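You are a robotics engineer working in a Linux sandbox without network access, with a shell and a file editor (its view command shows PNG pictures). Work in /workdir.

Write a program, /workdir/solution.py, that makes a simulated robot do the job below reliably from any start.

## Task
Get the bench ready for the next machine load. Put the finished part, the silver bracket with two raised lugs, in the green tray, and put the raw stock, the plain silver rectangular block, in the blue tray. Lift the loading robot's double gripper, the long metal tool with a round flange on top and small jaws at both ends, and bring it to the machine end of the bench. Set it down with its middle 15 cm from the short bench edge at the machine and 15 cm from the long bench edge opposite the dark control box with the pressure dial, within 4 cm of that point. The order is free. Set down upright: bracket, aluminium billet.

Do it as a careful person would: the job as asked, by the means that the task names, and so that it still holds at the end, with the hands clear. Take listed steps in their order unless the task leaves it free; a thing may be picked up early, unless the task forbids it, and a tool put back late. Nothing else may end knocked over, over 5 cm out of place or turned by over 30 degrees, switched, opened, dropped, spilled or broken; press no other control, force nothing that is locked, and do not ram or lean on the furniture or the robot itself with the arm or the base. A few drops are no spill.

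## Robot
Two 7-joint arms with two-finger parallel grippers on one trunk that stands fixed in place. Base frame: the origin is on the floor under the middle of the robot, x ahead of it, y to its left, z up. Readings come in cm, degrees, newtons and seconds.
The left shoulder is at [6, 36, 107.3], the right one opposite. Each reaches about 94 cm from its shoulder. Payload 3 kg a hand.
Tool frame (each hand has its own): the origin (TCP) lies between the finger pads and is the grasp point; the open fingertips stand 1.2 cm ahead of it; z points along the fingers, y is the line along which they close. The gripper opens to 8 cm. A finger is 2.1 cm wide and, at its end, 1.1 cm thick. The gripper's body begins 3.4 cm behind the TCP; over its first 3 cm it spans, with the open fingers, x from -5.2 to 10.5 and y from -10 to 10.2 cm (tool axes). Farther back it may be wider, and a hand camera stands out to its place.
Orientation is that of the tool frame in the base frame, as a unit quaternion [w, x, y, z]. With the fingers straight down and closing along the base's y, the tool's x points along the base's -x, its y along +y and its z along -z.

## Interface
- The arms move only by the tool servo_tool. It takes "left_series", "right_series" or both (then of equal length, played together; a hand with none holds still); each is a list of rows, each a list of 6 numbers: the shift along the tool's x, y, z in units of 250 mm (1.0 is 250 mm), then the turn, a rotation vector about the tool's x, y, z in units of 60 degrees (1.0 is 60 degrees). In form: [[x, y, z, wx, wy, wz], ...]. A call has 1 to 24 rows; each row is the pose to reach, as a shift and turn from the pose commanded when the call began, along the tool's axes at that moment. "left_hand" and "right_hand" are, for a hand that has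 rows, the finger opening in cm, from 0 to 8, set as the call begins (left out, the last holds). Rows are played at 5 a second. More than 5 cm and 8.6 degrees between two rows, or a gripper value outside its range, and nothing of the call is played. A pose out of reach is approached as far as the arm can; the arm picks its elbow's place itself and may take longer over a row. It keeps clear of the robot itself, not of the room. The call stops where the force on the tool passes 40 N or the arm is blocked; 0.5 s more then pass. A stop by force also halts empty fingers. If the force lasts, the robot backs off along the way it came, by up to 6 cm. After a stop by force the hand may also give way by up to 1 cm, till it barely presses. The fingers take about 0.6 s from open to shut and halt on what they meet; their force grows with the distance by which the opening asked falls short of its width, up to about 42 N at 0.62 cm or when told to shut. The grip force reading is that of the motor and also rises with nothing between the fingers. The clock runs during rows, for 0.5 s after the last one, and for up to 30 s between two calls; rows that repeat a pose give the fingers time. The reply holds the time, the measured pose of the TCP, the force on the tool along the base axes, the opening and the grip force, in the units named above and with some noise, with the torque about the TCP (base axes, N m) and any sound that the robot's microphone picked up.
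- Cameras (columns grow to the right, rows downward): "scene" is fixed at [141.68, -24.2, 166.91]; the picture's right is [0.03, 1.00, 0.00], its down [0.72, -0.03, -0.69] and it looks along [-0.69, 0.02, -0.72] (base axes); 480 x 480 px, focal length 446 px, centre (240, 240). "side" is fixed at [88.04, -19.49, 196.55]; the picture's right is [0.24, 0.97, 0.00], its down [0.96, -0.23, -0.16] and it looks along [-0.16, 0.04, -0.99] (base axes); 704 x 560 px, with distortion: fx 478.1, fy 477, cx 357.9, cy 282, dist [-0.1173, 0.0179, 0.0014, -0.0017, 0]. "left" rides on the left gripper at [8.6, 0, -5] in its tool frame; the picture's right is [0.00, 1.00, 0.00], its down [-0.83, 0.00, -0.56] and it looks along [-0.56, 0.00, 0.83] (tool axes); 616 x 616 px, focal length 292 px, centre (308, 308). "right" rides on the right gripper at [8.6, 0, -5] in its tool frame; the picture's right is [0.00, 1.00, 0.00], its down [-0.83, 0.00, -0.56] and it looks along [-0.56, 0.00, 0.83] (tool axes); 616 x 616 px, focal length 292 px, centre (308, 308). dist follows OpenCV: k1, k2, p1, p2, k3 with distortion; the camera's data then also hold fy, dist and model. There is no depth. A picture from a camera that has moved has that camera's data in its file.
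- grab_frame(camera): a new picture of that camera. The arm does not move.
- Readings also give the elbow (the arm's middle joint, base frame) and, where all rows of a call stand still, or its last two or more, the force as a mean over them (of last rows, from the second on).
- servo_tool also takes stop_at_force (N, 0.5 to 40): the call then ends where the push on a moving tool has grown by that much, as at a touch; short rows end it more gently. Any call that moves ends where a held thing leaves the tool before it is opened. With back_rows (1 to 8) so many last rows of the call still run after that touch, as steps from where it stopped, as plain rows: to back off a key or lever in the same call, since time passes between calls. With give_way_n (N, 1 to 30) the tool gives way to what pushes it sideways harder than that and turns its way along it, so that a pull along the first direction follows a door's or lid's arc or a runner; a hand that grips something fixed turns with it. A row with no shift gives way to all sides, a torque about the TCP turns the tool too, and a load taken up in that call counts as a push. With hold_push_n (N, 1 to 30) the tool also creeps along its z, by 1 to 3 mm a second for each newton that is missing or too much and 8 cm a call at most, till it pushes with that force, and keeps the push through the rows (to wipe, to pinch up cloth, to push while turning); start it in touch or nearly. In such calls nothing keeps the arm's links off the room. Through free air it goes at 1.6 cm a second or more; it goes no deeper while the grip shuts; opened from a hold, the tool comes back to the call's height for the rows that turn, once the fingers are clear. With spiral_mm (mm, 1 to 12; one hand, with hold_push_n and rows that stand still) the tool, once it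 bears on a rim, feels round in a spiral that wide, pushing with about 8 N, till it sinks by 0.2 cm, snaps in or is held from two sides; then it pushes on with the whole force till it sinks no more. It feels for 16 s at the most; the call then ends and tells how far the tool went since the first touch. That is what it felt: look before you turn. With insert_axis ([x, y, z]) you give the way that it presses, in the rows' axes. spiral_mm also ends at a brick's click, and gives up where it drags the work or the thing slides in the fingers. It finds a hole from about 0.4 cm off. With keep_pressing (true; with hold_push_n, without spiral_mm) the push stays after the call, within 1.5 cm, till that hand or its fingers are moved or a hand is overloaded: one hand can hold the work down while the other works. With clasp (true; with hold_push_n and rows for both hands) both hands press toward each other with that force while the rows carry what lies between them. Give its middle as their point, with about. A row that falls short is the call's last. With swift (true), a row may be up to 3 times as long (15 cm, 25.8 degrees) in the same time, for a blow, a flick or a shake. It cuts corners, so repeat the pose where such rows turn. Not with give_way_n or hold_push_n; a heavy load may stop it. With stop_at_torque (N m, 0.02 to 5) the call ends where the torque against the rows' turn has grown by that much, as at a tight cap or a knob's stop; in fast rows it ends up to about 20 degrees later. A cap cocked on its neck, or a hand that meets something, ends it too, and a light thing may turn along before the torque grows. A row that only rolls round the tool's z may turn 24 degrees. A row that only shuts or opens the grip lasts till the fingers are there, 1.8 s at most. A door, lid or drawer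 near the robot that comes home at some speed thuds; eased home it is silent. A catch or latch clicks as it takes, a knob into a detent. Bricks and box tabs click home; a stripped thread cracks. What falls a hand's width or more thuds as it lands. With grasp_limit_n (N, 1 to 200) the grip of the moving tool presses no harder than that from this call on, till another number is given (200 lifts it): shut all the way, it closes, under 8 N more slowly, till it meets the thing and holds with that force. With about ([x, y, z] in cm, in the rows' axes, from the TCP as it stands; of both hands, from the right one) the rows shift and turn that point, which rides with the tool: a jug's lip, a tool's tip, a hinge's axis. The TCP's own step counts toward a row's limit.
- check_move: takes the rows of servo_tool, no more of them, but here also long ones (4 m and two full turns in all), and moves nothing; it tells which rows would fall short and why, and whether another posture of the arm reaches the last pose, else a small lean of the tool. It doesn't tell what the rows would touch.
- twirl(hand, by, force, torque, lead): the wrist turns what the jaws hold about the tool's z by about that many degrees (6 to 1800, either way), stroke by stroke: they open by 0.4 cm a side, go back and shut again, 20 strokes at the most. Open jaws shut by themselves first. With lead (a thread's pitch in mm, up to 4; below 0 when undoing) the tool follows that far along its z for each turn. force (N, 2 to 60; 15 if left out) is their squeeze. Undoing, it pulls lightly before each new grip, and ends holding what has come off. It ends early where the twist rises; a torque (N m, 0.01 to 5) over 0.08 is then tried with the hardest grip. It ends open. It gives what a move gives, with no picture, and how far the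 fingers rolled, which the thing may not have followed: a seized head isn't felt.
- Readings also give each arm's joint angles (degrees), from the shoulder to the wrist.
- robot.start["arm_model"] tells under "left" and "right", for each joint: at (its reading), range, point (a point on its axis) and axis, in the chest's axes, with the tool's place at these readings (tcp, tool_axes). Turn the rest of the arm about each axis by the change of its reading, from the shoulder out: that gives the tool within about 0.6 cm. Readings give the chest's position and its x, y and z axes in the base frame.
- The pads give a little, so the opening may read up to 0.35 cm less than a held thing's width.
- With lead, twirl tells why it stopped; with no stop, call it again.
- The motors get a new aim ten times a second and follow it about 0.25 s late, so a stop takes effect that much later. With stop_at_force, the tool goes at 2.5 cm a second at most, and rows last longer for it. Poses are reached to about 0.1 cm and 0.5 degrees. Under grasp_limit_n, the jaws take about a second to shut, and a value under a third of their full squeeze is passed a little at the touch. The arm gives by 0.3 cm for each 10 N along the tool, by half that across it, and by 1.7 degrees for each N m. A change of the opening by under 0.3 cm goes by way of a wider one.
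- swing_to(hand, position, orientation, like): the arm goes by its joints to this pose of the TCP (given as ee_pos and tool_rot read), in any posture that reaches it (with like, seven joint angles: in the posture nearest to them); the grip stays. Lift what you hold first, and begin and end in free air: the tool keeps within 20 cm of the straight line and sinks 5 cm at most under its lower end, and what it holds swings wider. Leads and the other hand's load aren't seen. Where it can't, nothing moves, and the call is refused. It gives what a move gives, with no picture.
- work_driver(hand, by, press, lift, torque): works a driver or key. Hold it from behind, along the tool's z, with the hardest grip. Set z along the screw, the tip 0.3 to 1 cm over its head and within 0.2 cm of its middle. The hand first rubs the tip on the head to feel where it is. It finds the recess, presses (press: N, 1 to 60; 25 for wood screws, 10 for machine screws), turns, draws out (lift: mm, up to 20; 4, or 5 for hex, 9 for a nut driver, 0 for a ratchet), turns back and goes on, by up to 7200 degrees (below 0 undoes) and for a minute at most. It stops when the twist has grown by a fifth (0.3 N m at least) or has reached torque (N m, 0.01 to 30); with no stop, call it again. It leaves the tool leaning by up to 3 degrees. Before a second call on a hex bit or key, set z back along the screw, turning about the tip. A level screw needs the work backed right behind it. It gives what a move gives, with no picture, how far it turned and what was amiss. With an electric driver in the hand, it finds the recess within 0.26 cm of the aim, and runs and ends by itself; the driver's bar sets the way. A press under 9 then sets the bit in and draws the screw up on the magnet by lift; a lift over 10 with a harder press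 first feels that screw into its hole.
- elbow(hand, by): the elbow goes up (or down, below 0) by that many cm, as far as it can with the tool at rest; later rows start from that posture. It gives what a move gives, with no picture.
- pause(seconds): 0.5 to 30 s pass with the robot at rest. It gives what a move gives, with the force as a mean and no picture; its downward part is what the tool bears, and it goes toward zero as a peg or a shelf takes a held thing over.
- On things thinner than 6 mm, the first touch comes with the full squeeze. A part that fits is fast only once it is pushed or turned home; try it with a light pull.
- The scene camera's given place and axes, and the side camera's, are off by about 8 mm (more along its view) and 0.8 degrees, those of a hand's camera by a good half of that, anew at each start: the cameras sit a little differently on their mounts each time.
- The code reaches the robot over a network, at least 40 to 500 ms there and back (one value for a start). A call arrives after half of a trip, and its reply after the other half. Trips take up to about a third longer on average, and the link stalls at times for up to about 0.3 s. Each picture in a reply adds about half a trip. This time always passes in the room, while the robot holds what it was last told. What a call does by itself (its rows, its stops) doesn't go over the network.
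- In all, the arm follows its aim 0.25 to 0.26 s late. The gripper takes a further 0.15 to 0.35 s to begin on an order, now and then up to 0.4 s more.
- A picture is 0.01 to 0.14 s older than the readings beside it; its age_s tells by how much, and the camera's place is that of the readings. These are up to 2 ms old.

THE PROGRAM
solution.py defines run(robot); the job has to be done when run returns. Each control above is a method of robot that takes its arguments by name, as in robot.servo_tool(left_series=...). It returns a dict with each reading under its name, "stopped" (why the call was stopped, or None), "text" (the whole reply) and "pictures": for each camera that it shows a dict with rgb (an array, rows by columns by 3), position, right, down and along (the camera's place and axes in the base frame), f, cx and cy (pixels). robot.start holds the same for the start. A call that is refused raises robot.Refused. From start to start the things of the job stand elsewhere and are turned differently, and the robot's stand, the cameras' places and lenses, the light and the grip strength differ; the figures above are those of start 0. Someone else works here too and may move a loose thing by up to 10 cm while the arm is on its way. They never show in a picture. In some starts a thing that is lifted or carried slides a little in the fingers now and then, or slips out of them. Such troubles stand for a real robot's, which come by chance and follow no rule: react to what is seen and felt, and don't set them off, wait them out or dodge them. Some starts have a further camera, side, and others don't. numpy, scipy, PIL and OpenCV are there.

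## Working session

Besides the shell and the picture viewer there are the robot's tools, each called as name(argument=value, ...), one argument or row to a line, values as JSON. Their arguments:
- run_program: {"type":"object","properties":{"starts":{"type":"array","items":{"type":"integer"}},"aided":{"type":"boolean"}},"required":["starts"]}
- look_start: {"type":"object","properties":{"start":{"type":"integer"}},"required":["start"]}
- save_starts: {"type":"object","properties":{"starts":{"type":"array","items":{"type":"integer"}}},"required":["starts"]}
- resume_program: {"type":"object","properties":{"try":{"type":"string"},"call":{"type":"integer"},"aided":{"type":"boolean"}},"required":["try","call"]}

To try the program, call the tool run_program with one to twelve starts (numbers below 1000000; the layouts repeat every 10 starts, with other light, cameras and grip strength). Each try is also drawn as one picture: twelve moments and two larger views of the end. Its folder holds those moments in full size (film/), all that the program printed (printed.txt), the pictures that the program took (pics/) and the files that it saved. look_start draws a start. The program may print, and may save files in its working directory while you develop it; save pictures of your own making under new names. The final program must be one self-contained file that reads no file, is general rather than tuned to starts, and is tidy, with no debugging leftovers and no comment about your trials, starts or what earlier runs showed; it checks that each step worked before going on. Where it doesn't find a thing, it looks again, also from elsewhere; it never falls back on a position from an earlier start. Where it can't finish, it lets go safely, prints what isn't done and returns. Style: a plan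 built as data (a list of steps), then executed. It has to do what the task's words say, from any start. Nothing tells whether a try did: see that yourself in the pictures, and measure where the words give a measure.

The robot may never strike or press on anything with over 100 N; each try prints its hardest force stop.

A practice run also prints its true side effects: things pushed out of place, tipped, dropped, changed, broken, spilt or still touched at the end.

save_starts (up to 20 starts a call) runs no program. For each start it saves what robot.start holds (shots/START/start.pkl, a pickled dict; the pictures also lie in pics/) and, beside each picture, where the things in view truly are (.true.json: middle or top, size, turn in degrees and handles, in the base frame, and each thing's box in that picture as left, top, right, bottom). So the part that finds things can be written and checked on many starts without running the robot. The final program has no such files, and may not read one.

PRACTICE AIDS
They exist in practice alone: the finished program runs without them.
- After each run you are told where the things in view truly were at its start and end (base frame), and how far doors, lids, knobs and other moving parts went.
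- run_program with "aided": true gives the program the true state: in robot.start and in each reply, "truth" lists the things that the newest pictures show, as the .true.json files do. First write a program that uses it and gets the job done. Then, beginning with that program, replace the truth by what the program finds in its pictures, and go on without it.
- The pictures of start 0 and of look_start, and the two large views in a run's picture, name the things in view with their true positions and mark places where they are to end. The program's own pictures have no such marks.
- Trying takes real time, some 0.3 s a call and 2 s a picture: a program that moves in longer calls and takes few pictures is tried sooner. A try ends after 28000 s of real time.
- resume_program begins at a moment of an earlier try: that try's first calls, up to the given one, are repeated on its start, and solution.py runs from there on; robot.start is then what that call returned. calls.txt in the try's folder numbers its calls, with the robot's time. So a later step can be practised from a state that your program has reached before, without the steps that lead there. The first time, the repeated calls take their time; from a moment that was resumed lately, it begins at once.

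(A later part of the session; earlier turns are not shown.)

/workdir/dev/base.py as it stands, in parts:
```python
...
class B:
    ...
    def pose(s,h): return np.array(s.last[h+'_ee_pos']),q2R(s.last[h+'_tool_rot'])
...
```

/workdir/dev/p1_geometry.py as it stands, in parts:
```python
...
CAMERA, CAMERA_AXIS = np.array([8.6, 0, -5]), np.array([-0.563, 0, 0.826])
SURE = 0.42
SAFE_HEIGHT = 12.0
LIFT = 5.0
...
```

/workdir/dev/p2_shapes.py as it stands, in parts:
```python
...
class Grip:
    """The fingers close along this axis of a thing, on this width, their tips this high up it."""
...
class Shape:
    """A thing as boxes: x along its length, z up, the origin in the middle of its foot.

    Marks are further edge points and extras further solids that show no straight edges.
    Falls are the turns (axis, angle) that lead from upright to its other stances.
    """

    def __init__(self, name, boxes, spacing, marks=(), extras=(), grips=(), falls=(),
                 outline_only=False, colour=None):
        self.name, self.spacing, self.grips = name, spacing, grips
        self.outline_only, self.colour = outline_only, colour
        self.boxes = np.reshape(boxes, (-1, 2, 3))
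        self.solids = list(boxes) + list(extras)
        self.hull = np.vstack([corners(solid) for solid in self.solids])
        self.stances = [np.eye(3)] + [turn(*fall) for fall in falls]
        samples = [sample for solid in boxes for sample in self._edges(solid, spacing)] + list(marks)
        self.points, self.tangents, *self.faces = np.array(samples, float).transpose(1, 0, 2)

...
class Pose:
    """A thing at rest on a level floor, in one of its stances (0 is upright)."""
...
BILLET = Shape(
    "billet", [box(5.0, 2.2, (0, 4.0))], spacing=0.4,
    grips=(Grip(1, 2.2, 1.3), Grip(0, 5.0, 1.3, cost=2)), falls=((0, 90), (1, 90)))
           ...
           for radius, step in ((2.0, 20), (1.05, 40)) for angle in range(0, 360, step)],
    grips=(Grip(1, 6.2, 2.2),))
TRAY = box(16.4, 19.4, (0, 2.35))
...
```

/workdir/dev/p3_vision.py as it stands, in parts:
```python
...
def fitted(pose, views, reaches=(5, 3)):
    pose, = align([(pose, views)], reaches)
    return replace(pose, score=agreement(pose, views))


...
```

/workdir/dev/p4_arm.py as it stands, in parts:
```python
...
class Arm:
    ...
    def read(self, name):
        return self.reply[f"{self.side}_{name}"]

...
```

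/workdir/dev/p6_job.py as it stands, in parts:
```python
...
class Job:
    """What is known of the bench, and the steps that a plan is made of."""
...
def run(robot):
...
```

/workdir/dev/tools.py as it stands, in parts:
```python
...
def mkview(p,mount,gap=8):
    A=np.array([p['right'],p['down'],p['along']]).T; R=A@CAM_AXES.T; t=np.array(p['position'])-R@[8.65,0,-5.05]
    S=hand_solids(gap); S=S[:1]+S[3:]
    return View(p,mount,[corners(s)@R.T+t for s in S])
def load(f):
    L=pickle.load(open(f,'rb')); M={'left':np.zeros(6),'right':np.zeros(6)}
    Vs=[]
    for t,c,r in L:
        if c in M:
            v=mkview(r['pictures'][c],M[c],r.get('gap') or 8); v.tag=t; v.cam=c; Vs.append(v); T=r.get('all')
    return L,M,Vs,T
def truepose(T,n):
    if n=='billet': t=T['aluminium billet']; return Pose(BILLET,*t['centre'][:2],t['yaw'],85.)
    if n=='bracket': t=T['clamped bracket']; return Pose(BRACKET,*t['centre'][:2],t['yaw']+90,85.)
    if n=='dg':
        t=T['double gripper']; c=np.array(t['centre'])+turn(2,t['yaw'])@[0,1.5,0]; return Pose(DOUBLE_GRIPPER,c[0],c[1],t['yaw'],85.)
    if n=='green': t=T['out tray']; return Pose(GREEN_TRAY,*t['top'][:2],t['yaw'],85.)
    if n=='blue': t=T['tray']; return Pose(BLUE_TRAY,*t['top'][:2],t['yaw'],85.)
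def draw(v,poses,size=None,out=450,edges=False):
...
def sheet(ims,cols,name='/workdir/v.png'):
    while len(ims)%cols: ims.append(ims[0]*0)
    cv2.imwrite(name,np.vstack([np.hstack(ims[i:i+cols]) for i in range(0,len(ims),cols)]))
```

```bash
cd /workdir; cat dev/p4_arm.py dev/p5_plan.py
```

```text
# ---------------------------------------------------------------- the arms

class Halted(Exception):
    """A motion did not end as it was meant to."""


def tool_axes(yaw, tilt):
    """Fingers down; the camera looks toward the yaw, and a positive tilt raises it."""
    return turn(2, yaw) @ np.diag([-1.0, 1.0, -1.0]) @ turn(1, tilt)


def raised(hand, by):
    return hand + (0, 0, by, 0, 0)


class Arm:
    """One arm. A hand pose is [x, y, z, yaw, tilt]; the yaw counts whole turns of the wrist."""

    STRETCH, FOLD, TOOL_LENGTH, WRIST_OFFSET = 71.0, 30.0, 20.7, 8.8
    WRIST_RANGE = (-195, 100)

    def __init__(self, robot, side):
        self.robot, self.side, self.reply = robot, side, robot.start
        self.sign = 1 if side == "left" else -1
        self.shoulder = np.array([6.0, 36.0 * self.sign, 107.3])
        self.mount = np.zeros(6)

    def read(self, name):
        return self.reply[f"{self.side}_{name}"]

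    @property
    def gap(self):
        return self.read("finger_gap")

    @property
    def axes(self):
        return Rotation.from_quat(np.roll(self.read("tool_rot"), -1)).as_matrix()

    @property
    def hand(self):
        position, axes = np.array(self.read("ee_pos")), self.axes
        about = heading(position - self.shoulder) + self.sign * self.read("joint angles")[6]
        yaw = about + wrap(heading(axes[:, 1]) - 90 - about)
        return np.r_[position, yaw, heading((-axes[2, 2], axes[2, 0]))]

    def wrist_distance(self, positions, yaw, tilt):
        fingers = tool_axes(yaw, tilt)[:, 2]
        flange = positions - self.TOOL_LENGTH * fingers - self.shoulder
        forearm = unit(flange * (1, 1, 0)) - 0.27 * UP
        offset = unit(forearm - (forearm @ fingers)[..., None] * fingers)
        return np.linalg.norm(flange - self.WRIST_OFFSET * offset, axis=-1)

    def reaches(self, positions, yaw, tilt):
        distance = self.wrist_distance(positions, yaw, tilt)
        wrist = self.sign * (yaw - heading((positions - self.shoulder).T))
        return ((self.FOLD < distance) & (distance < self.STRETCH)
                & (self.WRIST_RANGE[0] < wrist) & (wrist < self.WRIST_RANGE[1]))

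    def drawn_in(self, hand, spare=1.0):
        """The pose, drawn toward the shoulder as far as the arm's reach demands."""
        for _ in range(3):
            excess = max(self.wrist_distance(hand[:3], *hand[3:]) + spare - self.STRETCH, 0)
            hand = hand - np.r_[excess * unit((hand[:3] - self.shoulder)[:2]), 0, 0, 0]
        return hand

    def route(self, start, goal):
        """Waypoints after the start, as straight as the reach allows."""
        change = goal - start
        count = int(max(np.linalg.norm(change[:3]) / 14, np.linalg.norm(change[3:]) / 30)) + 1
        return [self.drawn_in(start + change * k / count) for k in range(1, count)] + [goal]

    def route_over(self, goal, height):
        """Waypoints from here to the goal that cross the bench at this height or above."""
        start, end = (self.drawn_in(raised(hand, max(height - hand[2], 0)), 0) for hand in (self.hand, goal))
        return [start] + self.route(start, end) + [goal]

    def _rows(self, hands):
        position, axes = self.hand[:3], self.axes
        return [np.r_[(hand[:3] - position) @ axes / 25,
                      Rotation.from_matrix(axes.T @ tool_axes(*hand[3:])).as_rotvec(degrees=True) / 60].tolist()
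                for hand in hands]

    def can_follow(self, waypoints):
        chosen = np.unique(np.linspace(0, len(waypoints) - 1, 24).round().astype(int))
        try:
            reply = self.robot.check_move(**{f"{self.side}_series": self._rows(waypoints[k] for k in chosen)})
        except self.robot.Refused:
            return False
        return "fall short" not in reply["text"]

    def play(self, hands, gap=None, **options):
        """One call of the servo; gives the reason for a stop, if there was one."""
        options[f"{self.side}_series"] = self._rows(hands)
        if gap is not None:
            options[f"{self.side}_hand"] = float(gap)
        try:
            self.reply = self.robot.servo_tool(**options)
        except self.robot.Refused as refusal:
            raise Halted(f"a move was refused: {refusal}") from refusal
        return self.reply["stopped"]

    def follow(self, waypoints, step=4.0, gap=None):
        """Move through the waypoints, easing into and out of each call, and check the arrival."""
        path = np.vstack([self.hand, *waypoints])
        legs = np.diff(path, axis=0)
        rows = np.maximum(np.linalg.norm(legs[:, :3], axis=1) / step,
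                          np.linalg.norm(legs[:, 3:], axis=1) / (1.6 * step))
        marks = np.r_[0, np.cumsum(rows + 1e-6)]
        bounds = np.linspace(0, marks[-1], int(marks[-1] / 20) + 2)
        for begin, end in zip(bounds, bounds[1:]):
            count = int(end - begin) + 3
            paces = np.minimum(np.minimum(np.arange(count), np.arange(count)[::-1]) / 3 + 1 / 3, 1)
            if paces.sum() < end - begin:
                paces = np.ones(count)
            stops = np.r_[begin + (end - begin) * np.cumsum(paces) / paces.sum(), end]
            stopped = self.play(np.transpose([np.interp(stops, marks, column) for column in path.T]), gap)
            if stopped:
                raise Halted(stopped)
        miss = self.hand - path[-1]
        if np.linalg.norm(miss[:3]) > 1.0 or np.linalg.norm(miss[3:]) > 4.0:
            raise Halted("the hand fell short")

    def lower(self, goal, force, step):
        """Go straight to the goal, or till a touch; gives whether there was one."""
        start = self.hand
        count = min(int(np.linalg.norm((goal - start)[:3]) / step) + 1, 24)
        return bool(self.play(np.linspace(start, goal, count + 1)[1:], stop_at_force=force))

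    def set_fingers(self, gap):
        self.play([self.hand] * 5, gap)

    def look(self, held=()):
        """A view from the hand's camera without the hand and the points that it holds."""
        picture = self.robot.grab_frame(camera=self.side)["pictures"][self.side]
        body, _, _, *fingers = hand_solids(self.gap)
        hidden = [corners(solid) @ self.axes.T + self.hand[:3] for solid in [body, *fingers]]
        return View(picture, self.mount, hidden + list(held))

    def viewpoints(self, target, distance):
        """Two hand poses, not far from the present one, that show the target from two sides."""
        ranked = []
        about = heading(target - self.shoulder)
        for wrist, tilt in itertools.product(range(-180, 91, 15), (-15, 10, 30)):
            yaw = about + self.sign * wrist
            axes = tool_axes(yaw, tilt)
            hand = self.drawn_in(np.r_[target - axes @ (CAMERA + distance * CAMERA_AXIS), yaw, tilt], 2)
            ray = unit(target - hand[:3] - axes @ CAMERA)
            off_axis, oblique = np.degrees(np.arccos(np.clip([ray @ axes @ CAMERA_AXIS, -ray[2]], -1, 1)))
            if self.reaches(hand[:3], yaw, tilt):
                ranked.append((2 * off_axis + abs(oblique - 25) + 0.1 * abs(yaw - self.hand[3]), hand))
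        hands = [hand for _, hand in sorted(ranked, key=lambda entry: entry[0])]
        return hands[:1] + [hand for hand in hands if 40 < abs(hand[3] - hands[0][3]) < 95][:1]


# ---------------------------------------------------------------- the bench and places on it

def underside(solids):
    """Points that fill the solids, close enough together to meet a tray's wall."""
    return np.vstack([np.stack(np.meshgrid(*[np.linspace(low, high, int((high - low) / 1.1) + 2)
                                             for low, high in solid.T]), -1).reshape(-1, 3)
                      for solid in solids])


class Terrain:
    """Heights over the bench: firm for the things that are known, guessed for all else on it."""

    CELL, CLUTTER_HEIGHT, MACHINE_HEIGHT = 0.5, 3.3, 100.0

    def __init__(self, corner, clutter, poses):
        self.corner, self.points = corner, workspace(self.CELL, corner.floor)
        self.inward = corner.to_own(self.points)[..., :2]
        self.firm = np.zeros(clutter.shape, np.float32)
        for pose in sorted(poses, key=lambda pose: not pose.shape.colour):
            if pose.shape.colour:
                self.firm[self.under(pose, TRAY + [[-0.3], [0.3]])] = TRAY[1, 2]
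                self.firm[self.under(pose, TRAY_INSIDE)] = TRAY_INSIDE[1, 2]
                continue
            for solid in pose.shape.solids:
                top = pose.to_base(corners(solid))[:, 2].max() - corner.floor
                self.firm = np.maximum(self.firm, np.float32(top) * self.under(pose, solid))
        self.firm[self.inward[..., 1] < -1] = self.MACHINE_HEIGHT
        self.guessed = np.float32(self.CLUTTER_HEIGHT) * (clutter & (self.firm == 0) & (self.inward > 2).all(-1))
        self.firm = cv2.dilate(self.firm, np.ones((3, 3)))

    def cells(self, points):
        index = np.round((points[..., :2] - self.points[0, 0, :2]) / self.CELL).astype(int)
        return tuple(np.moveaxis(index.clip(0, np.array(self.points.shape[:2]) - 1), -1, 0))

    def under(self, pose, solid):
        outline = np.transpose(self.cells(pose.to_base(corners(solid)))[::-1]).astype(np.int32)
        return cv2.fillConvexPoly(np.zeros(self.points.shape[:2], np.uint8), cv2.convexHull(outline), 1) > 0

    def intrusion(self, points):
        """How deep the points reach into firm things, and into guessed ones."""
        at, heights = self.cells(points), points[:, 2] - self.corner.floor
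        return (self.firm[at] - heights).max(), max((self.guessed[at] - heights).max(), 0)

    def highest(self, points):
        return np.maximum(self.firm, self.guessed)[self.cells(points)].max() + self.corner.floor

    def clearance(self):
        """How far each cell is from any thing and from the bench's edges."""
        free = (self.firm == 0) & (self.guessed == 0) & (self.inward > 0).all(-1)
        return cv2.distanceTransform(np.pad(free[1:-1, 1:-1], 1).astype(np.uint8), cv2.DIST_L2, 5) * self.CELL


class InTray:
    """Upright in a tray, as far from its walls as the reach allows."""

    def __init__(self, tray):
        self.tray = tray

    def margin(self, points):
        return (TRAY_INSIDE[1] - abs(self.tray.to_own(points)))[..., :2].min((-1, -2))

    def spots(self, hull):
        points = self.tray.to_base(grid(np.arange(-7, 7.1), np.arange(-8, 8.1), TRAY_INSIDE[1, 2]).reshape(-1, 3))
        margin = self.margin(points[:, None] + hull)
        costs = 1.5 * np.maximum(3.5 - margin, 0) ** 1.5 + 0.1 * np.linalg.norm(points[:, :2] - self.tray.xy, axis=1)
        return points[margin > 0.6], costs[margin > 0.6]

    def holds(self, pose):
        return pose.stance == 0 and self.margin(pose.to_base(pose.shape.hull)) > -0.4


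class AtPoint:
    """With its middle on a point of the bench."""

    def __init__(self, point):
        self.point = point

    def spots(self, hull):
        shifts = grid(*[(-1.0, 0.0, 1.0)] * 2).reshape(-1, 3)
        return self.point + shifts, 10 * np.linalg.norm(shifts, axis=1)

    def holds(self, pose):
        return np.linalg.norm(pose.xy - self.point[:2]) < 2.0


class OnFreeBench:
    """A roomy place on the way, well within the reach of the arm that goes on from there."""

    def __init__(self, terrain, start, shoulder):
        points, room = terrain.points[::6, ::6], terrain.clearance()[::6, ::6]
        costs = (0.1 * np.linalg.norm(points[..., :2] - start, axis=-1) + 0.6 * np.maximum(11 - room, 0)
                 + 0.3 * np.maximum(np.linalg.norm(points[..., :2] - shoulder[:2], axis=-1) - 68, 0))
        self.points, self.costs = points[room > 6], costs[room > 6]

    def spots(self, hull):
        return self.points, self.costs


# ---------------------------------------------------------------- planning one transfer

@dataclass(frozen=True)
class Grasp:
    arm: Arm
    thing: Pose
    hand: np.ndarray
    width: float
    opening: float
    cost: float

    @property
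    def lookout(self):
        """Where the camera shows the thing well, on the way to the grasp."""
        back = 13 if self.thing.shape is DOUBLE_GRIPPER else 10
        return self.arm.drawn_in(self.hand - np.r_[back * tool_axes(*self.hand[3:])[:, 2], 0, 0], 0)

    def carried(self, points, hand):
        """Where points of the thing's own frame are when the hand is at this pose."""
        swing = tool_axes(*hand[3:]) @ tool_axes(*self.hand[3:]).T
        return (self.thing.to_base(points) - self.hand[:3]) @ swing.T + hand[:3]

    def follows(self, thing):
        """The same grasp on the thing at a slightly different pose."""
        yaw = wrap(thing.yaw - self.thing.yaw)
        position = turn(2, yaw) @ (self.hand[:3] - self.thing.origin) + thing.origin
        return replace(self, thing=thing, hand=np.r_[position, self.hand[3] + yaw, self.hand[4]])


@dataclass(frozen=True)
class Transfer:
    grasp: Grasp
    hand: np.ndarray
    result: Pose
    cost: float

    def carry(self, terrain, start):
        """Waypoints from the hand's start to above the place, clear of all that is on the way."""
        grasp = self.grasp
        body = underside(grasp.thing.shape.solids) * (1.2, 1.2, 1)
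        path = [start] + grasp.arm.route(start, raised(self.hand, start[2] - self.hand[2]))
        height = self.hand[2] + LIFT
        for a, b in zip(path, path[1:]):
            for hand in np.linspace(a, b, 8):
                for points in (grasp.carried(body, hand), hand_points(hand, grasp.width)):
                    top = min(terrain.highest(points), terrain.corner.floor + 6)
                    height = max(height, hand[2] + top + 1.8 - points[:, 2].min())
        height = max(height, grasp.hand[2] + LIFT)
        return [raised(hand, height - hand[2]) for hand in path]


@lru_cache
def hand_body(gap):
    return underside(hand_solids(gap))


def hand_points(hand, gap):
    return hand_body(gap) @ tool_axes(*hand[3:]).T + hand[:3]


def hindrance(terrain, hand, gap):
    """A cost for a hand pose that is tight, infinite for one that meets something."""
    firm, guessed = terrain.intrusion(hand_points(hand, gap))
    return np.inf if firm > -0.2 else 4 * guessed + 4 * max(firm + 0.8, 0)


def grasps(arm, thing, terrain):
    """All ways in which this arm can take hold of the thing."""
    hull = thing.to_base(thing.shape.hull)
    tilts = (0,) if thing.shape is DOUBLE_GRIPPER else (-25, -12, 0, 12, 22, 30, 36, 42)
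    for grip, half_turns, tilt in itertools.product(thing.shape.grips, range(-2, 2), tilts):
        closing = thing.axes[:, grip.axis]
        if abs(closing[2]) > 0.2:
            continue
        yaw = heading(closing) + 90 + 180 * half_turns
        axes = tool_axes(yaw, tilt)
        tips = grip.tips if thing.stance == 0 else max(np.ptp(hull[:, 2]) - 2.7, 0.35)
        position = thing.to_base(2.8 * UP) + 0.2 * axes[:, 2]
        position[2] = thing.floor + tips - 1.2 * axes[2, 2] + 1.05 * abs(axes[2, 0])
        position -= axes[:, 2] * max(((position - hull) @ axes[:, 2]).max() - 3.0, 0)
        if not arm.reaches(position, yaw, tilt):
            continue
        hand = np.r_[position, yaw, tilt]
        cost, opening = min((hindrance(terrain, hand, gap) + extra, gap) for gap, extra in
                            ((min(grip.width + 3, 8), 0), (np.clip(grip.width + 1.4, 2.8, 8), 2)))
        cost += grip.cost + 0.005 * abs(yaw - arm.hand[3]) + 0.3 * max(arm.wrist_distance(position, yaw, tilt) - 66, 0)
        if cost < np.inf:
            yield Grasp(arm, thing, hand, grip.width, opening, cost)


def transfer_to(target, grasp, terrain):
    """The best way to set the grasped thing down at the target, stood up if it lies; or None."""
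    arm, thing = grasp.arm, grasp.thing
    shape, options = thing.shape, []
    tilts = {grasp.hand[4]} | ({-36, -32, -28, 42, 48, 54} if thing.stance else set())
    for turned, tilt in itertools.product(range(-210, 211, 15), tilts):
        hand = np.array([0, 0, 0, grasp.hand[3] + turned, tilt])
        origin, ahead, above = grasp.carried(np.array([(0, 0, 0), (1, 0, 0), UP]), hand)
        lean = np.degrees(np.arccos(min((above - origin)[2], 1)))
        if tilt == grasp.hand[4]:
            stance, yaw, cost = thing.stance, thing.yaw + turned, 30 * bool(thing.stance) + 0.06 * abs(tilt)
        elif lean < (32 if shape is BRACKET else 21):
            stance, yaw, cost = 0, heading(ahead - origin), 0.4 * lean
        else:
            continue
        hull = grasp.carried(shape.hull, hand)
        foot = np.r_[(hull.min(0) + hull.max(0))[:2] / 2, hull[:, 2].min()]
        points, costs = target.spots(hull - foot)
        costs = costs + cost + 0.012 * abs(turned) + np.maximum(arm.wrist_distance(points - foot, *hand[3:]) - 69, 0)
        within = np.flatnonzero(arm.reaches(points - foot, *hand[3:]))
        for k in within[np.argsort(costs[within])[:6]]:
            result = Pose(shape, *points[k, :2], yaw, points[k, 2], stance)
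            options.append(Transfer(grasp, np.r_[points[k] - foot, hand[3:]], result, grasp.cost + costs[k]))
    best = None
    for option in sorted(options, key=lambda option: option.cost)[:40]:
        if best and option.cost >= best.cost:
            break
        firm, guessed = terrain.intrusion(grasp.carried(underside(shape.solids), option.hand))
        cost = option.cost + guessed + hindrance(terrain, option.hand, min(grasp.width + RELEASE, 8))
        if firm < 0.1 and cost < (best.cost if best else np.inf):
            best = replace(option, cost=cost)
    return best


def transfers(arms, thing, target, terrain):
    found = (transfer_to(target, grasp, terrain) for arm in arms for grasp in grasps(arm, thing, terrain))
    return sorted(filter(None, found), key=lambda transfer: transfer.cost)
```

```bash
cd /workdir; cat dev/p6_job.py dev/debug.py dev/tools.py; cat build.sh
```

```text
# ---------------------------------------------------------------- doing the job

class Job:
    """What is known of the bench, and the steps that a plan is made of."""

    SURVEY = (("right", ((60, -45, 32, -25, 10), (68, -26, 28, -75, 10), (62, -12, 25, 0, -10),
                         (68, -45, 28, 70, 0), (70, -28, 30, 150, 20))),
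              ("left", ((60, 28, 32, 10, 10), (64, 0, 28, 60, 10), (60, 0, 25, -15, -10),
                        (68, 20, 28, -80, 5))))

    def __init__(self, robot):
        self.arms = {side: Arm(robot, side) for side in ("right", "left")}
        self.active = None
        self.floor = bench_height([View(picture, np.zeros(6)) for name, picture
                                   in robot.start["pictures"].items() if name != "side"])
        self.known = {}
        self.clutter = None
        self.surveys = 0

    # ---- moving about

    def go(self, arm, hand, gap=None):
        """Take an empty hand somewhere, with the other arm out of its way."""
        if self.active is not arm:
            for other in self.arms.values():
                if other is not arm:
                    self.park(other)
            self.active = arm
        arm.follow(arm.route_over(np.array(hand, float), self.floor + SAFE_HEIGHT), gap=gap)

    def park(self, arm):
        home = np.array([42.0, 44.0 * arm.sign, self.floor + 32, 0, 0])
        if np.abs(arm.hand - home).max() > 2:
            arm.follow(arm.route_over(home, self.floor + SAFE_HEIGHT))

    def views_from(self, arm, hands):
        views = []
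        for hand in hands:
            try:
                self.go(arm, hand, gap=8)
            except Halted as halt:
                print(f"a viewpoint was not reached: {halt}")
            views.append(arm.look())
        return views

    # ---- finding things

    def terrain(self, without=None):
        return Terrain(self.known[BENCH_CORNER], self.clutter,
                       [pose for shape, pose in self.known.items() if shape not in (BENCH_CORNER, without)])

    def floor_at(self, xy):
        in_tray = any((abs(self.known[tray].to_own(np.r_[xy, 0])) < TRAY_INSIDE[1])[:2].all()
                      for tray in TRAYS if tray in self.known)
        return self.floor + in_tray * TRAY_INSIDE[1, 2]

    def calibrate(self, views, reaches):
        """Fit the cameras' mounts, the bench's height and all that is known to the views."""
        poses = align([(pose, views) for pose in self.known.values()], reaches,
                      [arm.mount for arm in self.arms.values()])
        self.floor += poses[0].floor - next(iter(self.known.values())).floor
        self.known = {pose.shape: pose for pose in poses}

    def survey(self):
        """Look over the whole bench, from other places each time, and note all that is found."""
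        shift = np.array([3, 4, 3, 15, 5]) * (0, 1, -1)[self.surveys % 3] + (0, 0, self.floor, 0, 0)
        self.surveys += 1
        views = [view for side, hands in self.SURVEY
                 for view in self.views_from(self.arms[side], hands + shift)]
        trays = list(filter(None, (find_tray(tray, views, self.floor) for tray in TRAYS)))
        if not trays:
            return False
        self.known = {tray.shape: tray for tray in trays}
        self.calibrate(views, (16, 12, 8, 5))
        corner = find_corner(views, self.floor, trays[-1].xy)
        if not corner:
            self.known = {}
            return False
        self.known[BENCH_CORNER] = corner
        self.calibrate(views, (12, 8, 5, 3))
        doubtful = []
        for shape in THINGS:
            tiles = self.tiles(views, 10 if shape is DOUBLE_GRIPPER else 2)
            found = self.recognise(shape, views, tiles, all_stances=self.surveys > 1)
            if found and found[0].score > SURE:
                self.known[shape] = found[0]
                self.calibrate(views, (5, 3))
            else:
                doubtful.append((shape, found[:3]))
        self.map_clutter(views)
        for shape, found in doubtful:
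            any(self.inspect(shape, pose.xy) for pose in found)
        return all(shape in self.known for shape in TRAYS + THINGS)

    def map_clutter(self, views):
        """Mark where no view shows bare bench and no known thing stands."""
        bare, _ = tint_map(views, "bare", workspace(Terrain.CELL, self.floor))
        self.clutter = np.zeros(bare.shape, bool)
        near_known = cv2.dilate(np.uint8(self.terrain().firm > 0), np.ones((7, 7))) > 0
        self.clutter = cv2.morphologyEx(np.uint8((bare < 0.25) & ~near_known), cv2.MORPH_OPEN, np.ones((3, 3))) > 0

    def tiles(self, views, least, around=None, radius=np.inf):
        """Busy tiles on the bench that an arm can reach."""
        corner = self.known[BENCH_CORNER]
        return [(x, y, self.floor_at((x, y))) for x, y in busy_tiles(views, self.floor, least)
                if (corner.to_own(np.array([x, y, 0]))[:2] > -2).all()
                and min(np.hypot(*(arm.shoulder[:2] - (x, y))) for arm in self.arms.values()) < 96
                and (around is None or np.hypot(*(around - (x, y))) < radius)]

    def recognise(self, shape, views, tiles, all_stances):
        """Fitted poses of the thing in these tiles, the likeliest first."""
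        def rated(pose):
            return replace(pose, score=pose.score * loneliness(pose, views))

        stances = range(len(shape.stances)) if all_stances else [0]
        rough = best_few(search(shape, views, tiles, stances), 60, 2, 15)
        rough = best_few(map(rated, rough), 12, 2, 25)
        found = [fitted(replace(pose, floor=self.floor_at(pose.xy)), views) for pose in rough]
        return sorted((pose for pose in found if not self.is_another(pose, views)),
                      key=lambda pose: -rated(pose).score)

    def is_another(self, pose, views):
        """Whether another thing that is known to be there explains the place better."""
        for other in (self.known.get(shape) for shape in THINGS if shape is not pose.shape):
            if other and (abs(other.to_own(np.r_[pose.xy, other.floor + 1]))[:2]
                          < other.shape.hull.max(0)[:2] + 0.5).all():
                if fitted(other, views).score > min(pose.score, SURE):
                    return True
        return False

    def notice(self, shape, views, xy, radius):
        """Search the views around a place; note the thing if it is surely there."""
        found = self.recognise(shape, views, self.tiles(views, 1, xy, radius), all_stances=True)
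        if not found or found[0].score < SURE:
            return None
        pose, before = found[0], self.known.get(shape)
        if shape is BILLET and pose.stance and before:
            toward_top = before.axes[:2, 2] if before.stance else pose.xy - before.xy
            pose = pose.nudged(yaw=180 * (pose.axes[:2, 2] @ toward_top < 0))
        self.known[shape] = pose
        return pose

    def inspect(self, shape, xy):
        """Look for the thing around a place, from two sides."""
        target = np.r_[xy, self.floor]
        arm = min(self.arms.values(),
                  key=lambda arm: np.linalg.norm(target - arm.shoulder) - 10 * (arm is self.active))
        views = self.views_from(arm, arm.viewpoints(target, 30))
        self.watch_trays(views)
        return self.notice(shape, views, xy, 18)

    def find(self, shape):
        """See the thing afresh: where it last was, or else anywhere on the bench."""
        if shape in self.known and self.inspect(shape, self.known[shape].xy):
            return True
        for _ in range(2):
            self.survey()
            if shape in self.known:
                return True
        return False

    def watch_trays(self, views):
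        """Follow the trays that these views show, in case one has been moved."""
        for shape in TRAYS:
            before, now = self.known.get(shape), find_tray(shape, views, self.floor)
            if now and (not before or np.linalg.norm(now.xy - before.xy) < 20):
                now = fitted(now, views, (16, 10, 5, 3))
                if now.score > max(0.5, agreement(before, views) + 0.15 if before else 0):
                    self.known[shape] = now

    # ---- moving things

    def target(self, place):
        if place in TRAYS:
            return InTray(self.known[place])
        return AtPoint(self.known[BENCH_CORNER].to_base(np.array([*place, 0.0])))

    def choose(self, thing, place):
        """A transfer to the place, or else to a free spot from which one is possible."""
        terrain, target, arms = self.terrain(thing.shape), self.target(place), self.arms.values()
        if thing.stance == 0:
            for transfer in transfers(arms, thing, target, terrain)[:10]:
                if self.playable(transfer, terrain):
                    return transfer, target
        middle = target.spots(np.zeros((1, 3)))[0].mean(0)
        last = min(arms, key=lambda arm: np.linalg.norm(middle - arm.shoulder))
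        spot = OnFreeBench(terrain, thing.xy, last.shoulder)
        for transfer in transfers(arms, thing, spot, terrain)[:20]:
            onward = thing.stance or transfers([last], transfer.result, target, terrain)
            if onward and self.playable(transfer, terrain):
                return transfer, spot
        return None, None

    def playable(self, transfer, terrain):
        grasp = transfer.grasp
        for other in self.arms.values():
            if other is not grasp.arm:
                self.park(other)
        return grasp.arm.can_follow(
            grasp.arm.route_over(grasp.lookout, self.floor + SAFE_HEIGHT)
            + [grasp.hand] + transfer.carry(terrain, grasp.hand) + [transfer.hand])

    def still_there(self, grasp):
        """The grasp, corrected by a new picture; fails if the thing is not where it was."""
        views = [grasp.arm.look()]
        seen = fitted(grasp.thing, views, (10, 5, 3))
        if seen.score < SURE or not alike(seen, grasp.thing, 0.8, 8):
            raise Halted("it is not where it was")
        return grasp.follows(seen)

    def pick_up(self, grasp):
        arm = grasp.arm
        self.go(arm, grasp.lookout, gap=8)
        grasp = self.still_there(grasp)
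        arm.follow([raised(grasp.hand, 4.5)], step=2.5)
        grasp = self.still_there(grasp)
        arm.follow([raised(grasp.hand, 4.0)], gap=grasp.opening)
        if arm.lower(grasp.hand, force=5, step=0.4) and arm.hand[2] > grasp.hand[2] + 0.5:
            raise Halted("the fingers met something on the way down")
        arm.set_fingers(0)
        if abs(arm.gap - grasp.width) > 0.7:
            arm.set_fingers(grasp.opening)
            raise Halted("the fingers did not close on it")
        return replace(grasp, hand=np.r_[arm.hand[:3], grasp.hand[3:]])

    @staticmethod
    def holding(grasp):
        return grasp.arm.gap > max(grasp.width - 1.2, 0.3)

    def carry(self, transfer, place, target):
        """Bring the held thing above its place, following a tray that has been moved."""
        grasp, arm = transfer.grasp, transfer.grasp.arm
        shape = grasp.thing.shape
        for _ in range(4):
            lifted, *onward = transfer.carry(self.terrain(shape), arm.hand)
            arm.follow([lifted], step=1.5)
            arm.follow(onward, step=2.5)
            if not self.holding(grasp):
                raise Halted("it slipped out of the fingers")
            if not isinstance(target, InTray):
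                return transfer
            self.watch_trays([arm.look([grasp.carried(shape.hull, raised(arm.hand, drop)) for drop in (0, -1)])])
            if alike(self.known[place], target.tray, 0.5, 4):
                return transfer
            terrain, target = self.terrain(shape), self.target(place)
            transfer = transfer_to(target, grasp, terrain)
            if not transfer:
                target = OnFreeBench(terrain, arm.hand[:2], arm.shoulder)
                transfer = transfer_to(target, grasp, terrain)
            if not transfer:
                break
        raise Halted("its place keeps changing")

    def set_down(self, grasp, hand):
        """Lower the held thing till it stands, and let go."""
        arm = grasp.arm
        touched = arm.lower(raised(hand, 1.8), force=4, step=0.4) or arm.lower(raised(hand, -1.2), force=3, step=0.15)
        if not self.holding(grasp):
            raise Halted("it slipped out of the fingers")
        if not touched or arm.hand[2] > hand[2] + 1.9:
            raise Halted("it did not come to stand where it should")
        self.let_go(grasp)

    def let_go(self, grasp):
        grasp.arm.set_fingers(min(grasp.width + RELEASE, 8))
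        grasp.arm.follow([raised(grasp.arm.hand, 5)], step=1.5)

    def recover(self, grasp):
        """After a halt: note where the thing last was, and get the hand clear of it."""
        arm, shape = grasp.arm, grasp.thing.shape
        x, y, _ = grasp.carried(2 * UP, arm.hand)
        self.known[shape] = replace(grasp.thing, x=x, y=y)
        if self.holding(grasp):
            terrain = self.terrain(shape)
            transfer = transfer_to(OnFreeBench(terrain, (x, y), arm.shoulder), grasp, terrain)
            if transfer:
                arm.follow(transfer.carry(terrain, arm.hand), step=2.0)
                self.known[shape] = transfer.result
            arm.lower(raised(arm.hand, self.floor + 1.5 - arm.hand[2]), force=3, step=0.3)
            self.let_go(grasp)

    def move(self, transfer, place, target):
        """Carry out one transfer; gives whether the thing was then seen where it was put."""
        grasp, shape = self.pick_up(transfer.grasp), transfer.grasp.thing.shape
        hand = raised(transfer.hand, grasp.hand[2] - transfer.grasp.hand[2])
        try:
            transfer = self.carry(replace(transfer, grasp=grasp, hand=hand), place, target)
            self.set_down(grasp, transfer.hand)
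        except Halted:
            self.recover(grasp)
            raise
        self.known[shape] = transfer.result
        views = self.views_from(grasp.arm, [raised(replace(grasp, hand=transfer.hand).lookout, 3)])
        self.watch_trays(views)
        return bool(self.notice(shape, views, transfer.result.xy, 8))

    # ---- the steps

    def look_around(self):
        return any(self.survey() for _ in range(3))

    def bring(self, shape, place):
        """Get the thing to its place, whatever happens to it on the way."""
        seen = shape in self.known
        for _ in range(ATTEMPTS):
            if not (seen or self.find(shape)) or (place in TRAYS and place not in self.known):
                return False
            if self.target(place).holds(self.known[shape]):
                return True
            try:
                transfer, target = self.choose(self.known[shape], place)
                if not transfer:
                    print(f"{shape.name}: no way to move it was found")
                    return False
                seen = self.move(transfer, place, target)
            except Halted as halt:
                print(f"{shape.name}: {halt}; looking again")
                seen = False
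        return False

    def confirm(self, shape, place):
        """See that the thing is still at its place, and bring it back if it is not."""
        return self.find(shape) and self.bring(shape, place)

    def stand_clear(self):
        for arm in self.arms.values():
            self.park(arm)
        return True


ERRANDS = [(DOUBLE_GRIPPER, (15.0, 15.0)), (BRACKET, GREEN_TRAY), (BILLET, BLUE_TRAY)]
PLAN = ([("look over the bench", Job.look_around, ())]
        + [(f"bring the {shape.name} to its place", Job.bring, (shape, place)) for shape, place in ERRANDS]
        + [(f"see the {shape.name} at its place", Job.confirm, (shape, place)) for shape, place in ERRANDS]
        + [("take the hands clear", Job.stand_clear, ())])


def run(robot):
    job = Job(robot)
    for title, step, arguments in PLAN:
        try:
            done = step(job, *arguments)
        except Halted as halt:
            print(f"{title}: {halt}")
            done = False
        print(f"{'done' if done else 'NOT DONE'}: {title}")


# ======== development harness
import pickle, time, traceback, io, contextlib
_run=run
_NAMES={'billet':'aluminium billet','bracket':'clamped bracket','double gripper':'double gripper','green tray':'out tray','blue tray':'tray'}
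class Spy:
    def __init__(s,r): s._r=r; s.start=r.start; s.Refused=r.Refused; s.T={}; s.n=0; s.log=[]; s.t=0; s.last=r.start; s.note(r.start); s.elbow_y=0
    def note(s,r):
        for t in r.get('truth',[]):
            o=s.T.get(t['name']); c=t.get('centre',t.get('top'))
            if o and t['name'] in _NAMES.values() and (np.linalg.norm(np.subtract(c,o.get('centre',o.get('top'))))>.25 or abs(t.get('tilt',0)-o.get('tilt',0))>2): print(f"      truth {t['name']} {c} yaw {t.get('yaw')} tilt {t.get('tilt')}")
            s.T[t['name']]=t
    def __getattr__(s,name):
        f=getattr(s._r,name)
        def call(**kw):
            r=f(**kw); s.n+=1
            if name=='check_move':
                if 'short' in r['text']: print(f'    [{s.n}] check:',r['text'][:150])
            elif name=='grab_frame':
                s.note(r); c=kw['camera']; s.log.append((s.n,c,{'pictures':r['pictures'],'gap':s.last.get(c+'_finger_gap'),'all':dict(s.T)}))
            else:
                s.last=r; s.t=r['t']; h='left' if 'left_series' in kw else 'right'; s.elbow_y=min(s.elbow_y,r['right_elbow'][1])
                if r['stopped'] or (h+'_hand' in kw and kw[h+'_hand']==0): print(f"    [{s.n}] t={s.t} {h} {r[h+'_ee_pos']} gap {r[h+'_finger_gap']} F {r[h+'_ft_force']} {r['stopped']}")
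                extra=[l for l in r['text'].split('\n') if not l.startswith(('t:','left_','right_','chest','left joints','right joints','stopped'))]
                if extra: print(f'    [{s.n}] note',extra)
            return r
        return call
def _err(p):
    t=SPY.T.get(_NAMES.get(p.shape.name)); e=''
    if t:
        c=t.get('centre',t.get('top')); d=p.xy-c[:2]
        e=f" err {np.hypot(*d):.2f} {wrap(p.yaw-t['yaw']-(90 if p.shape is BRACKET else 0),180):.1f}"
    return f"{p.shape.name} ({p.x:.1f},{p.y:.1f}) yaw {p.yaw:.0f} st {p.stance} sc {p.score:.2f}{e}"
def _wrap(name,fn):
    old=getattr(Job,name)
    def new(self,*a,**k):
        t0=time.process_time(); r=old(self,*a,**k); fn(self,a,r,time.process_time()-t0); return r
    setattr(Job,name,new)
_wrap('survey',lambda j,a,r,t:print(f'  [{SPY.n}] survey {t:.0f}s floor {j.floor:.2f}','; '.join(_err(p) for p in j.known.values())))
_wrap('recognise',lambda j,a,r,t:print(f'  [{SPY.n}] recognise {len(a[1])}v {len(a[2])}t {t:.0f}s',r and _err(r[0]),[(p.stance,round(float(p.score),2)) for p in r[1:] if not alike(p,r[0],1,10)][:3]))
_wrap('choose',lambda j,a,r,t:print(f'  [{SPY.n}] choose {t:.0f}s',r[0] and f"{r[0].grasp.arm.side} w {r[0].grasp.width} open {r[0].grasp.opening} pick {r[0].grasp.hand.round(1)} put {r[0].hand.round(1)} cost {r[0].cost:.1f} {type(r[1]).__name__}"))
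_fitted=fitted
def _still(self,grasp,_old=Job.still_there):
    global fitted
    def f(*a): p=_fitted(*a); print(f'  [{SPY.n}] still?',_err(p)); return p
    fitted=f
    try: return _old(self,grasp)
    finally: fitted=_fitted
Job.still_there=_still
def _watch(self,views,_old=Job.watch_trays):
    b={t:self.known.get(t) for t in TRAYS}; _old(self,views)
    for t in TRAYS:
        if self.known.get(t) is not b[t]: print(f'  [{SPY.n}] tray update',_err(self.known[t]))
Job.watch_trays=_watch
def run(robot):
    global SPY
    SPY=Spy(robot); out=io.StringIO()
    try:
        with contextlib.redirect_stdout(out): _run(SPY)
    except Exception: out.write(traceback.format_exc())
    out.write(f'elbow y min {SPY.elbow_y}\n')
    open('debug.txt','w').write(out.getvalue())
    pickle.dump(SPY.log,open('log.pkl','wb'))
    print(' | '.join(l[:70] for l in out.getvalue().split('\n') if l and not l.startswith((' ','done','elbow'))))
import pickle,glob,sys,os
sys.path.insert(0,'/workdir/dev')
exec(''.join(open(f).read() for f in sorted(glob.glob('/workdir/dev/p[1-3]_*.py'))))
CAM_AXES=np.array([[0,1,0],[-.8266,0,-.5628],[-.5628,0,.8266]]).T
def mkview(p,mount,gap=8):
    A=np.array([p['right'],p['down'],p['along']]).T; R=A@CAM_AXES.T; t=np.array(p['position'])-R@[8.65,0,-5.05]
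    S=hand_solids(gap); S=S[:1]+S[3:]
    return View(p,mount,[corners(s)@R.T+t for s in S])
def load(f):
    L=pickle.load(open(f,'rb')); M={'left':np.zeros(6),'right':np.zeros(6)}
    Vs=[]
    for t,c,r in L:
        if c in M:
            v=mkview(r['pictures'][c],M[c],r.get('gap') or 8); v.tag=t; v.cam=c; Vs.append(v); T=r.get('all')
    return L,M,Vs,T
def truepose(T,n):
    if n=='billet': t=T['aluminium billet']; return Pose(BILLET,*t['centre'][:2],t['yaw'],85.)
    if n=='bracket': t=T['clamped bracket']; return Pose(BRACKET,*t['centre'][:2],t['yaw']+90,85.)
    if n=='dg':
        t=T['double gripper']; c=np.array(t['centre'])+turn(2,t['yaw'])@[0,1.5,0]; return Pose(DOUBLE_GRIPPER,c[0],c[1],t['yaw'],85.)
    if n=='green': t=T['out tray']; return Pose(GREEN_TRAY,*t['top'][:2],t['yaw'],85.)
    if n=='blue': t=T['tray']; return Pose(BLUE_TRAY,*t['top'][:2],t['yaw'],85.)
def draw(v,poses,size=None,out=450,edges=False):
    c=v.project(poses[0].to_base(poses[0].shape.hull)); mid=(c.min(0)+c.max(0))/2; h=size or np.ptp(c,axis=0).max()*.65
    s=out/2/h; A=np.array([[s,0,out/2-s*mid[0]],[0,s,out/2-s*mid[1]]])
    im=cv2.warpAffine(v.rgb[:,:,::-1].copy(),A,(out,out),flags=cv2.INTER_CUBIC)
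    if edges:
        for u in v.edgels[0]@A[:,:2].T+A[:,2]: cv2.circle(im,tuple(np.round(u).astype(int)),1,(255,120,0),-1)
    for p in poses:
        pts,n=v.edges_of(p)
        for u in v.project(p.to_base(pts))@A[:,:2].T+A[:,2]: cv2.circle(im,tuple(np.round(u).astype(int)),2,(0,0,255),-1)
    return im
def sheet(ims,cols,name='/workdir/v.png'):
    while len(ims)%cols: ims.append(ims[0]*0)
    cv2.imwrite(name,np.vstack([np.hstack(ims[i:i+cols]) for i in range(0,len(ims),cols)]))
cd /workdir; cat dev/p[1-6]_*.py > solution.py; if [ "$1" = debug ]; then cat dev/debug.py >> solution.py; fi; python3 -c "import ast;ast.parse(open('solution.py').read())"; wc -l solution.py
```

```bash
cd /workdir; export OMP_NUM_THREADS=1 OPENBLAS_NUM_THREADS=1; cat > dev/t4.py <<'E'
exec(open('/workdir/dev/tools.py').read())
L=pickle.load(open('/workdir/runs/006_start30/log.pkl','rb'))
D={n:(c,r) for n,c,r in L}
ims=[]
for n,name in ((46,'dg'),(48,'dg'),(167,'billet'),(169,'billet'),(197,None),(199,None)):
    c,r=D[n]; v=mkview(r['pictures'][c],np.zeros(6),r['gap'])
    if name: p=truepose(r['all'],name); p=fitted(p,[v],(10,5,3)); print(n,p.score)
    else: p=fitted(Pose(BILLET,68.1,6.7,80,85.,1),[v],(10,5,3))
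    ims.append(draw(v,[p],out=560) if name=='dg' else draw(v,[replace(p)],out=560))
sheet(ims,3)
E
python3 dev/t4.py; ls runs/006_start30 runs/006_start30/film; sed -n 170,192p runs/006_start30/calls.txt | cut -c1-200
```

```text
46 0.2091736686896044
48 0.13938897943100864
167 0.07302950754762472
169 0.05116014912936572
runs/006_start30:
calls.txt
debug.txt
film
film.png
log.pkl
pics
printed.txt
solution.py

runs/006_start30/film:
00_0s.png
01_29s.png
02_60s.png
03_90s.png
04_158s.png
05_204s.png
06_262s.png
07_340s.png
08_425s.png
09_530s.png
10_677s.png
11_824s.png
170 394.7 s servo_tool
171 397.3 s servo_tool
172 398.9 s servo_tool
173 400.9 s servo_tool
174 401.7 s servo_tool
175 406.8 s servo_tool
176 410.1 s servo_tool
177 410.1 s grab_frame
178 413.0 s servo_tool
179 413.1 s grab_frame
180 425.0 s servo_tool
181 425.1 s check_move
182 429.8 s servo_tool
183 429.9 s grab_frame
184 431.9 s servo_tool
185 432.0 s grab_frame
186 433.6 s servo_tool
187 436.4 s servo_tool
188 438.0 s servo_tool
189 440.0 s servo_tool
190 442.4 s servo_tool
191 445.0 s servo_tool
192 445.1 s grab_frame
```

View /workdir/v.png

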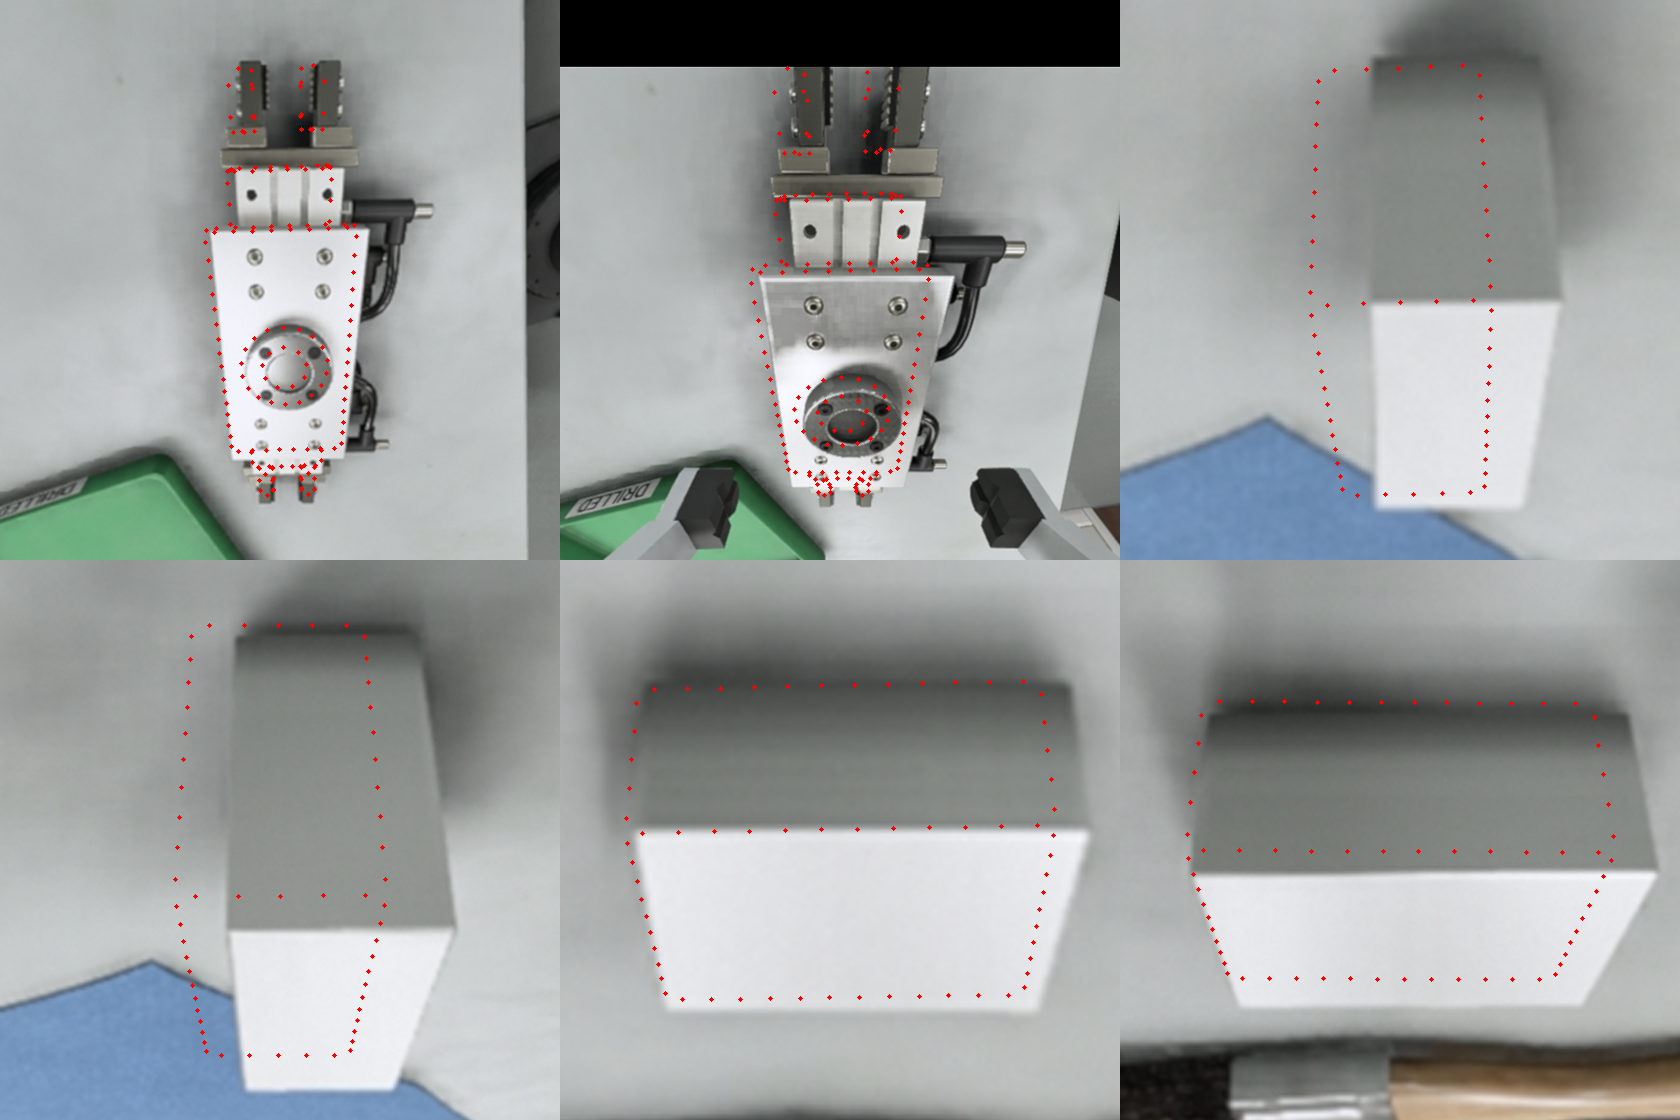

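```bash
cd /workdir; python3 - <<'E'
import re
def sub(f,a,b,n=1):
    s=open(f).read(); assert s.count(a)>=1,(f,a); open(f,'w').write(s.replace(a,b))
sub('dev/p1_geometry.py','SURE = 0.42\n','')
sub('dev/p2_shapes.py','''    Falls are the turns (axis, angle) that lead from upright to its other stances.
''','''    Falls are the turns (axis, angle) that lead from upright to its other stances.
    Sure is the agreement with the pictures above which the thing counts as seen.
''')
sub('dev/p2_shapes.py','''                 outline_only=False, colour=None):
        self.name, self.spacing, self.grips = name, spacing, grips''','''                 sure=0.42, outline_only=False, colour=None):
        self.name, self.spacing, self.grips, self.sure = name, spacing, grips, sure''')
sub('dev/p2_shapes.py','grips=(Grip(1, 6.2, 2.2),))','grips=(Grip(1, 6.2, 2.2),), sure=0.27)')
sub('dev/p6_job.py','found[0].score > SURE','found[0].score > shape.sure')
sub('dev/p6_job.py','min(pose.score, SURE)','min(pose.score, other.shape.sure)')
sub('dev/p6_job.py','found[0].score < SURE','found[0].score < shape.sure')
sub('dev/p6_job.py','seen.score < SURE','seen.score < seen.shape.sure')
sub('dev/debug.py',"'all':dict(s.T)}))","'all':dict(s.T),'mount':JOB.arms[c].mount.copy() if c in JOB.arms else None}))")
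sub('dev/debug.py',"def run(robot):\n    global SPY","_init=Job.__init__\ndef _i(self,r):\n    global JOB\n    JOB=self; _init(self,r)\nJob.__init__=_i\ndef run(robot):\n    global SPY")
E
grep -n SURE dev/p*.py; sh build.sh debug
```

```text
1295 solution.py
```

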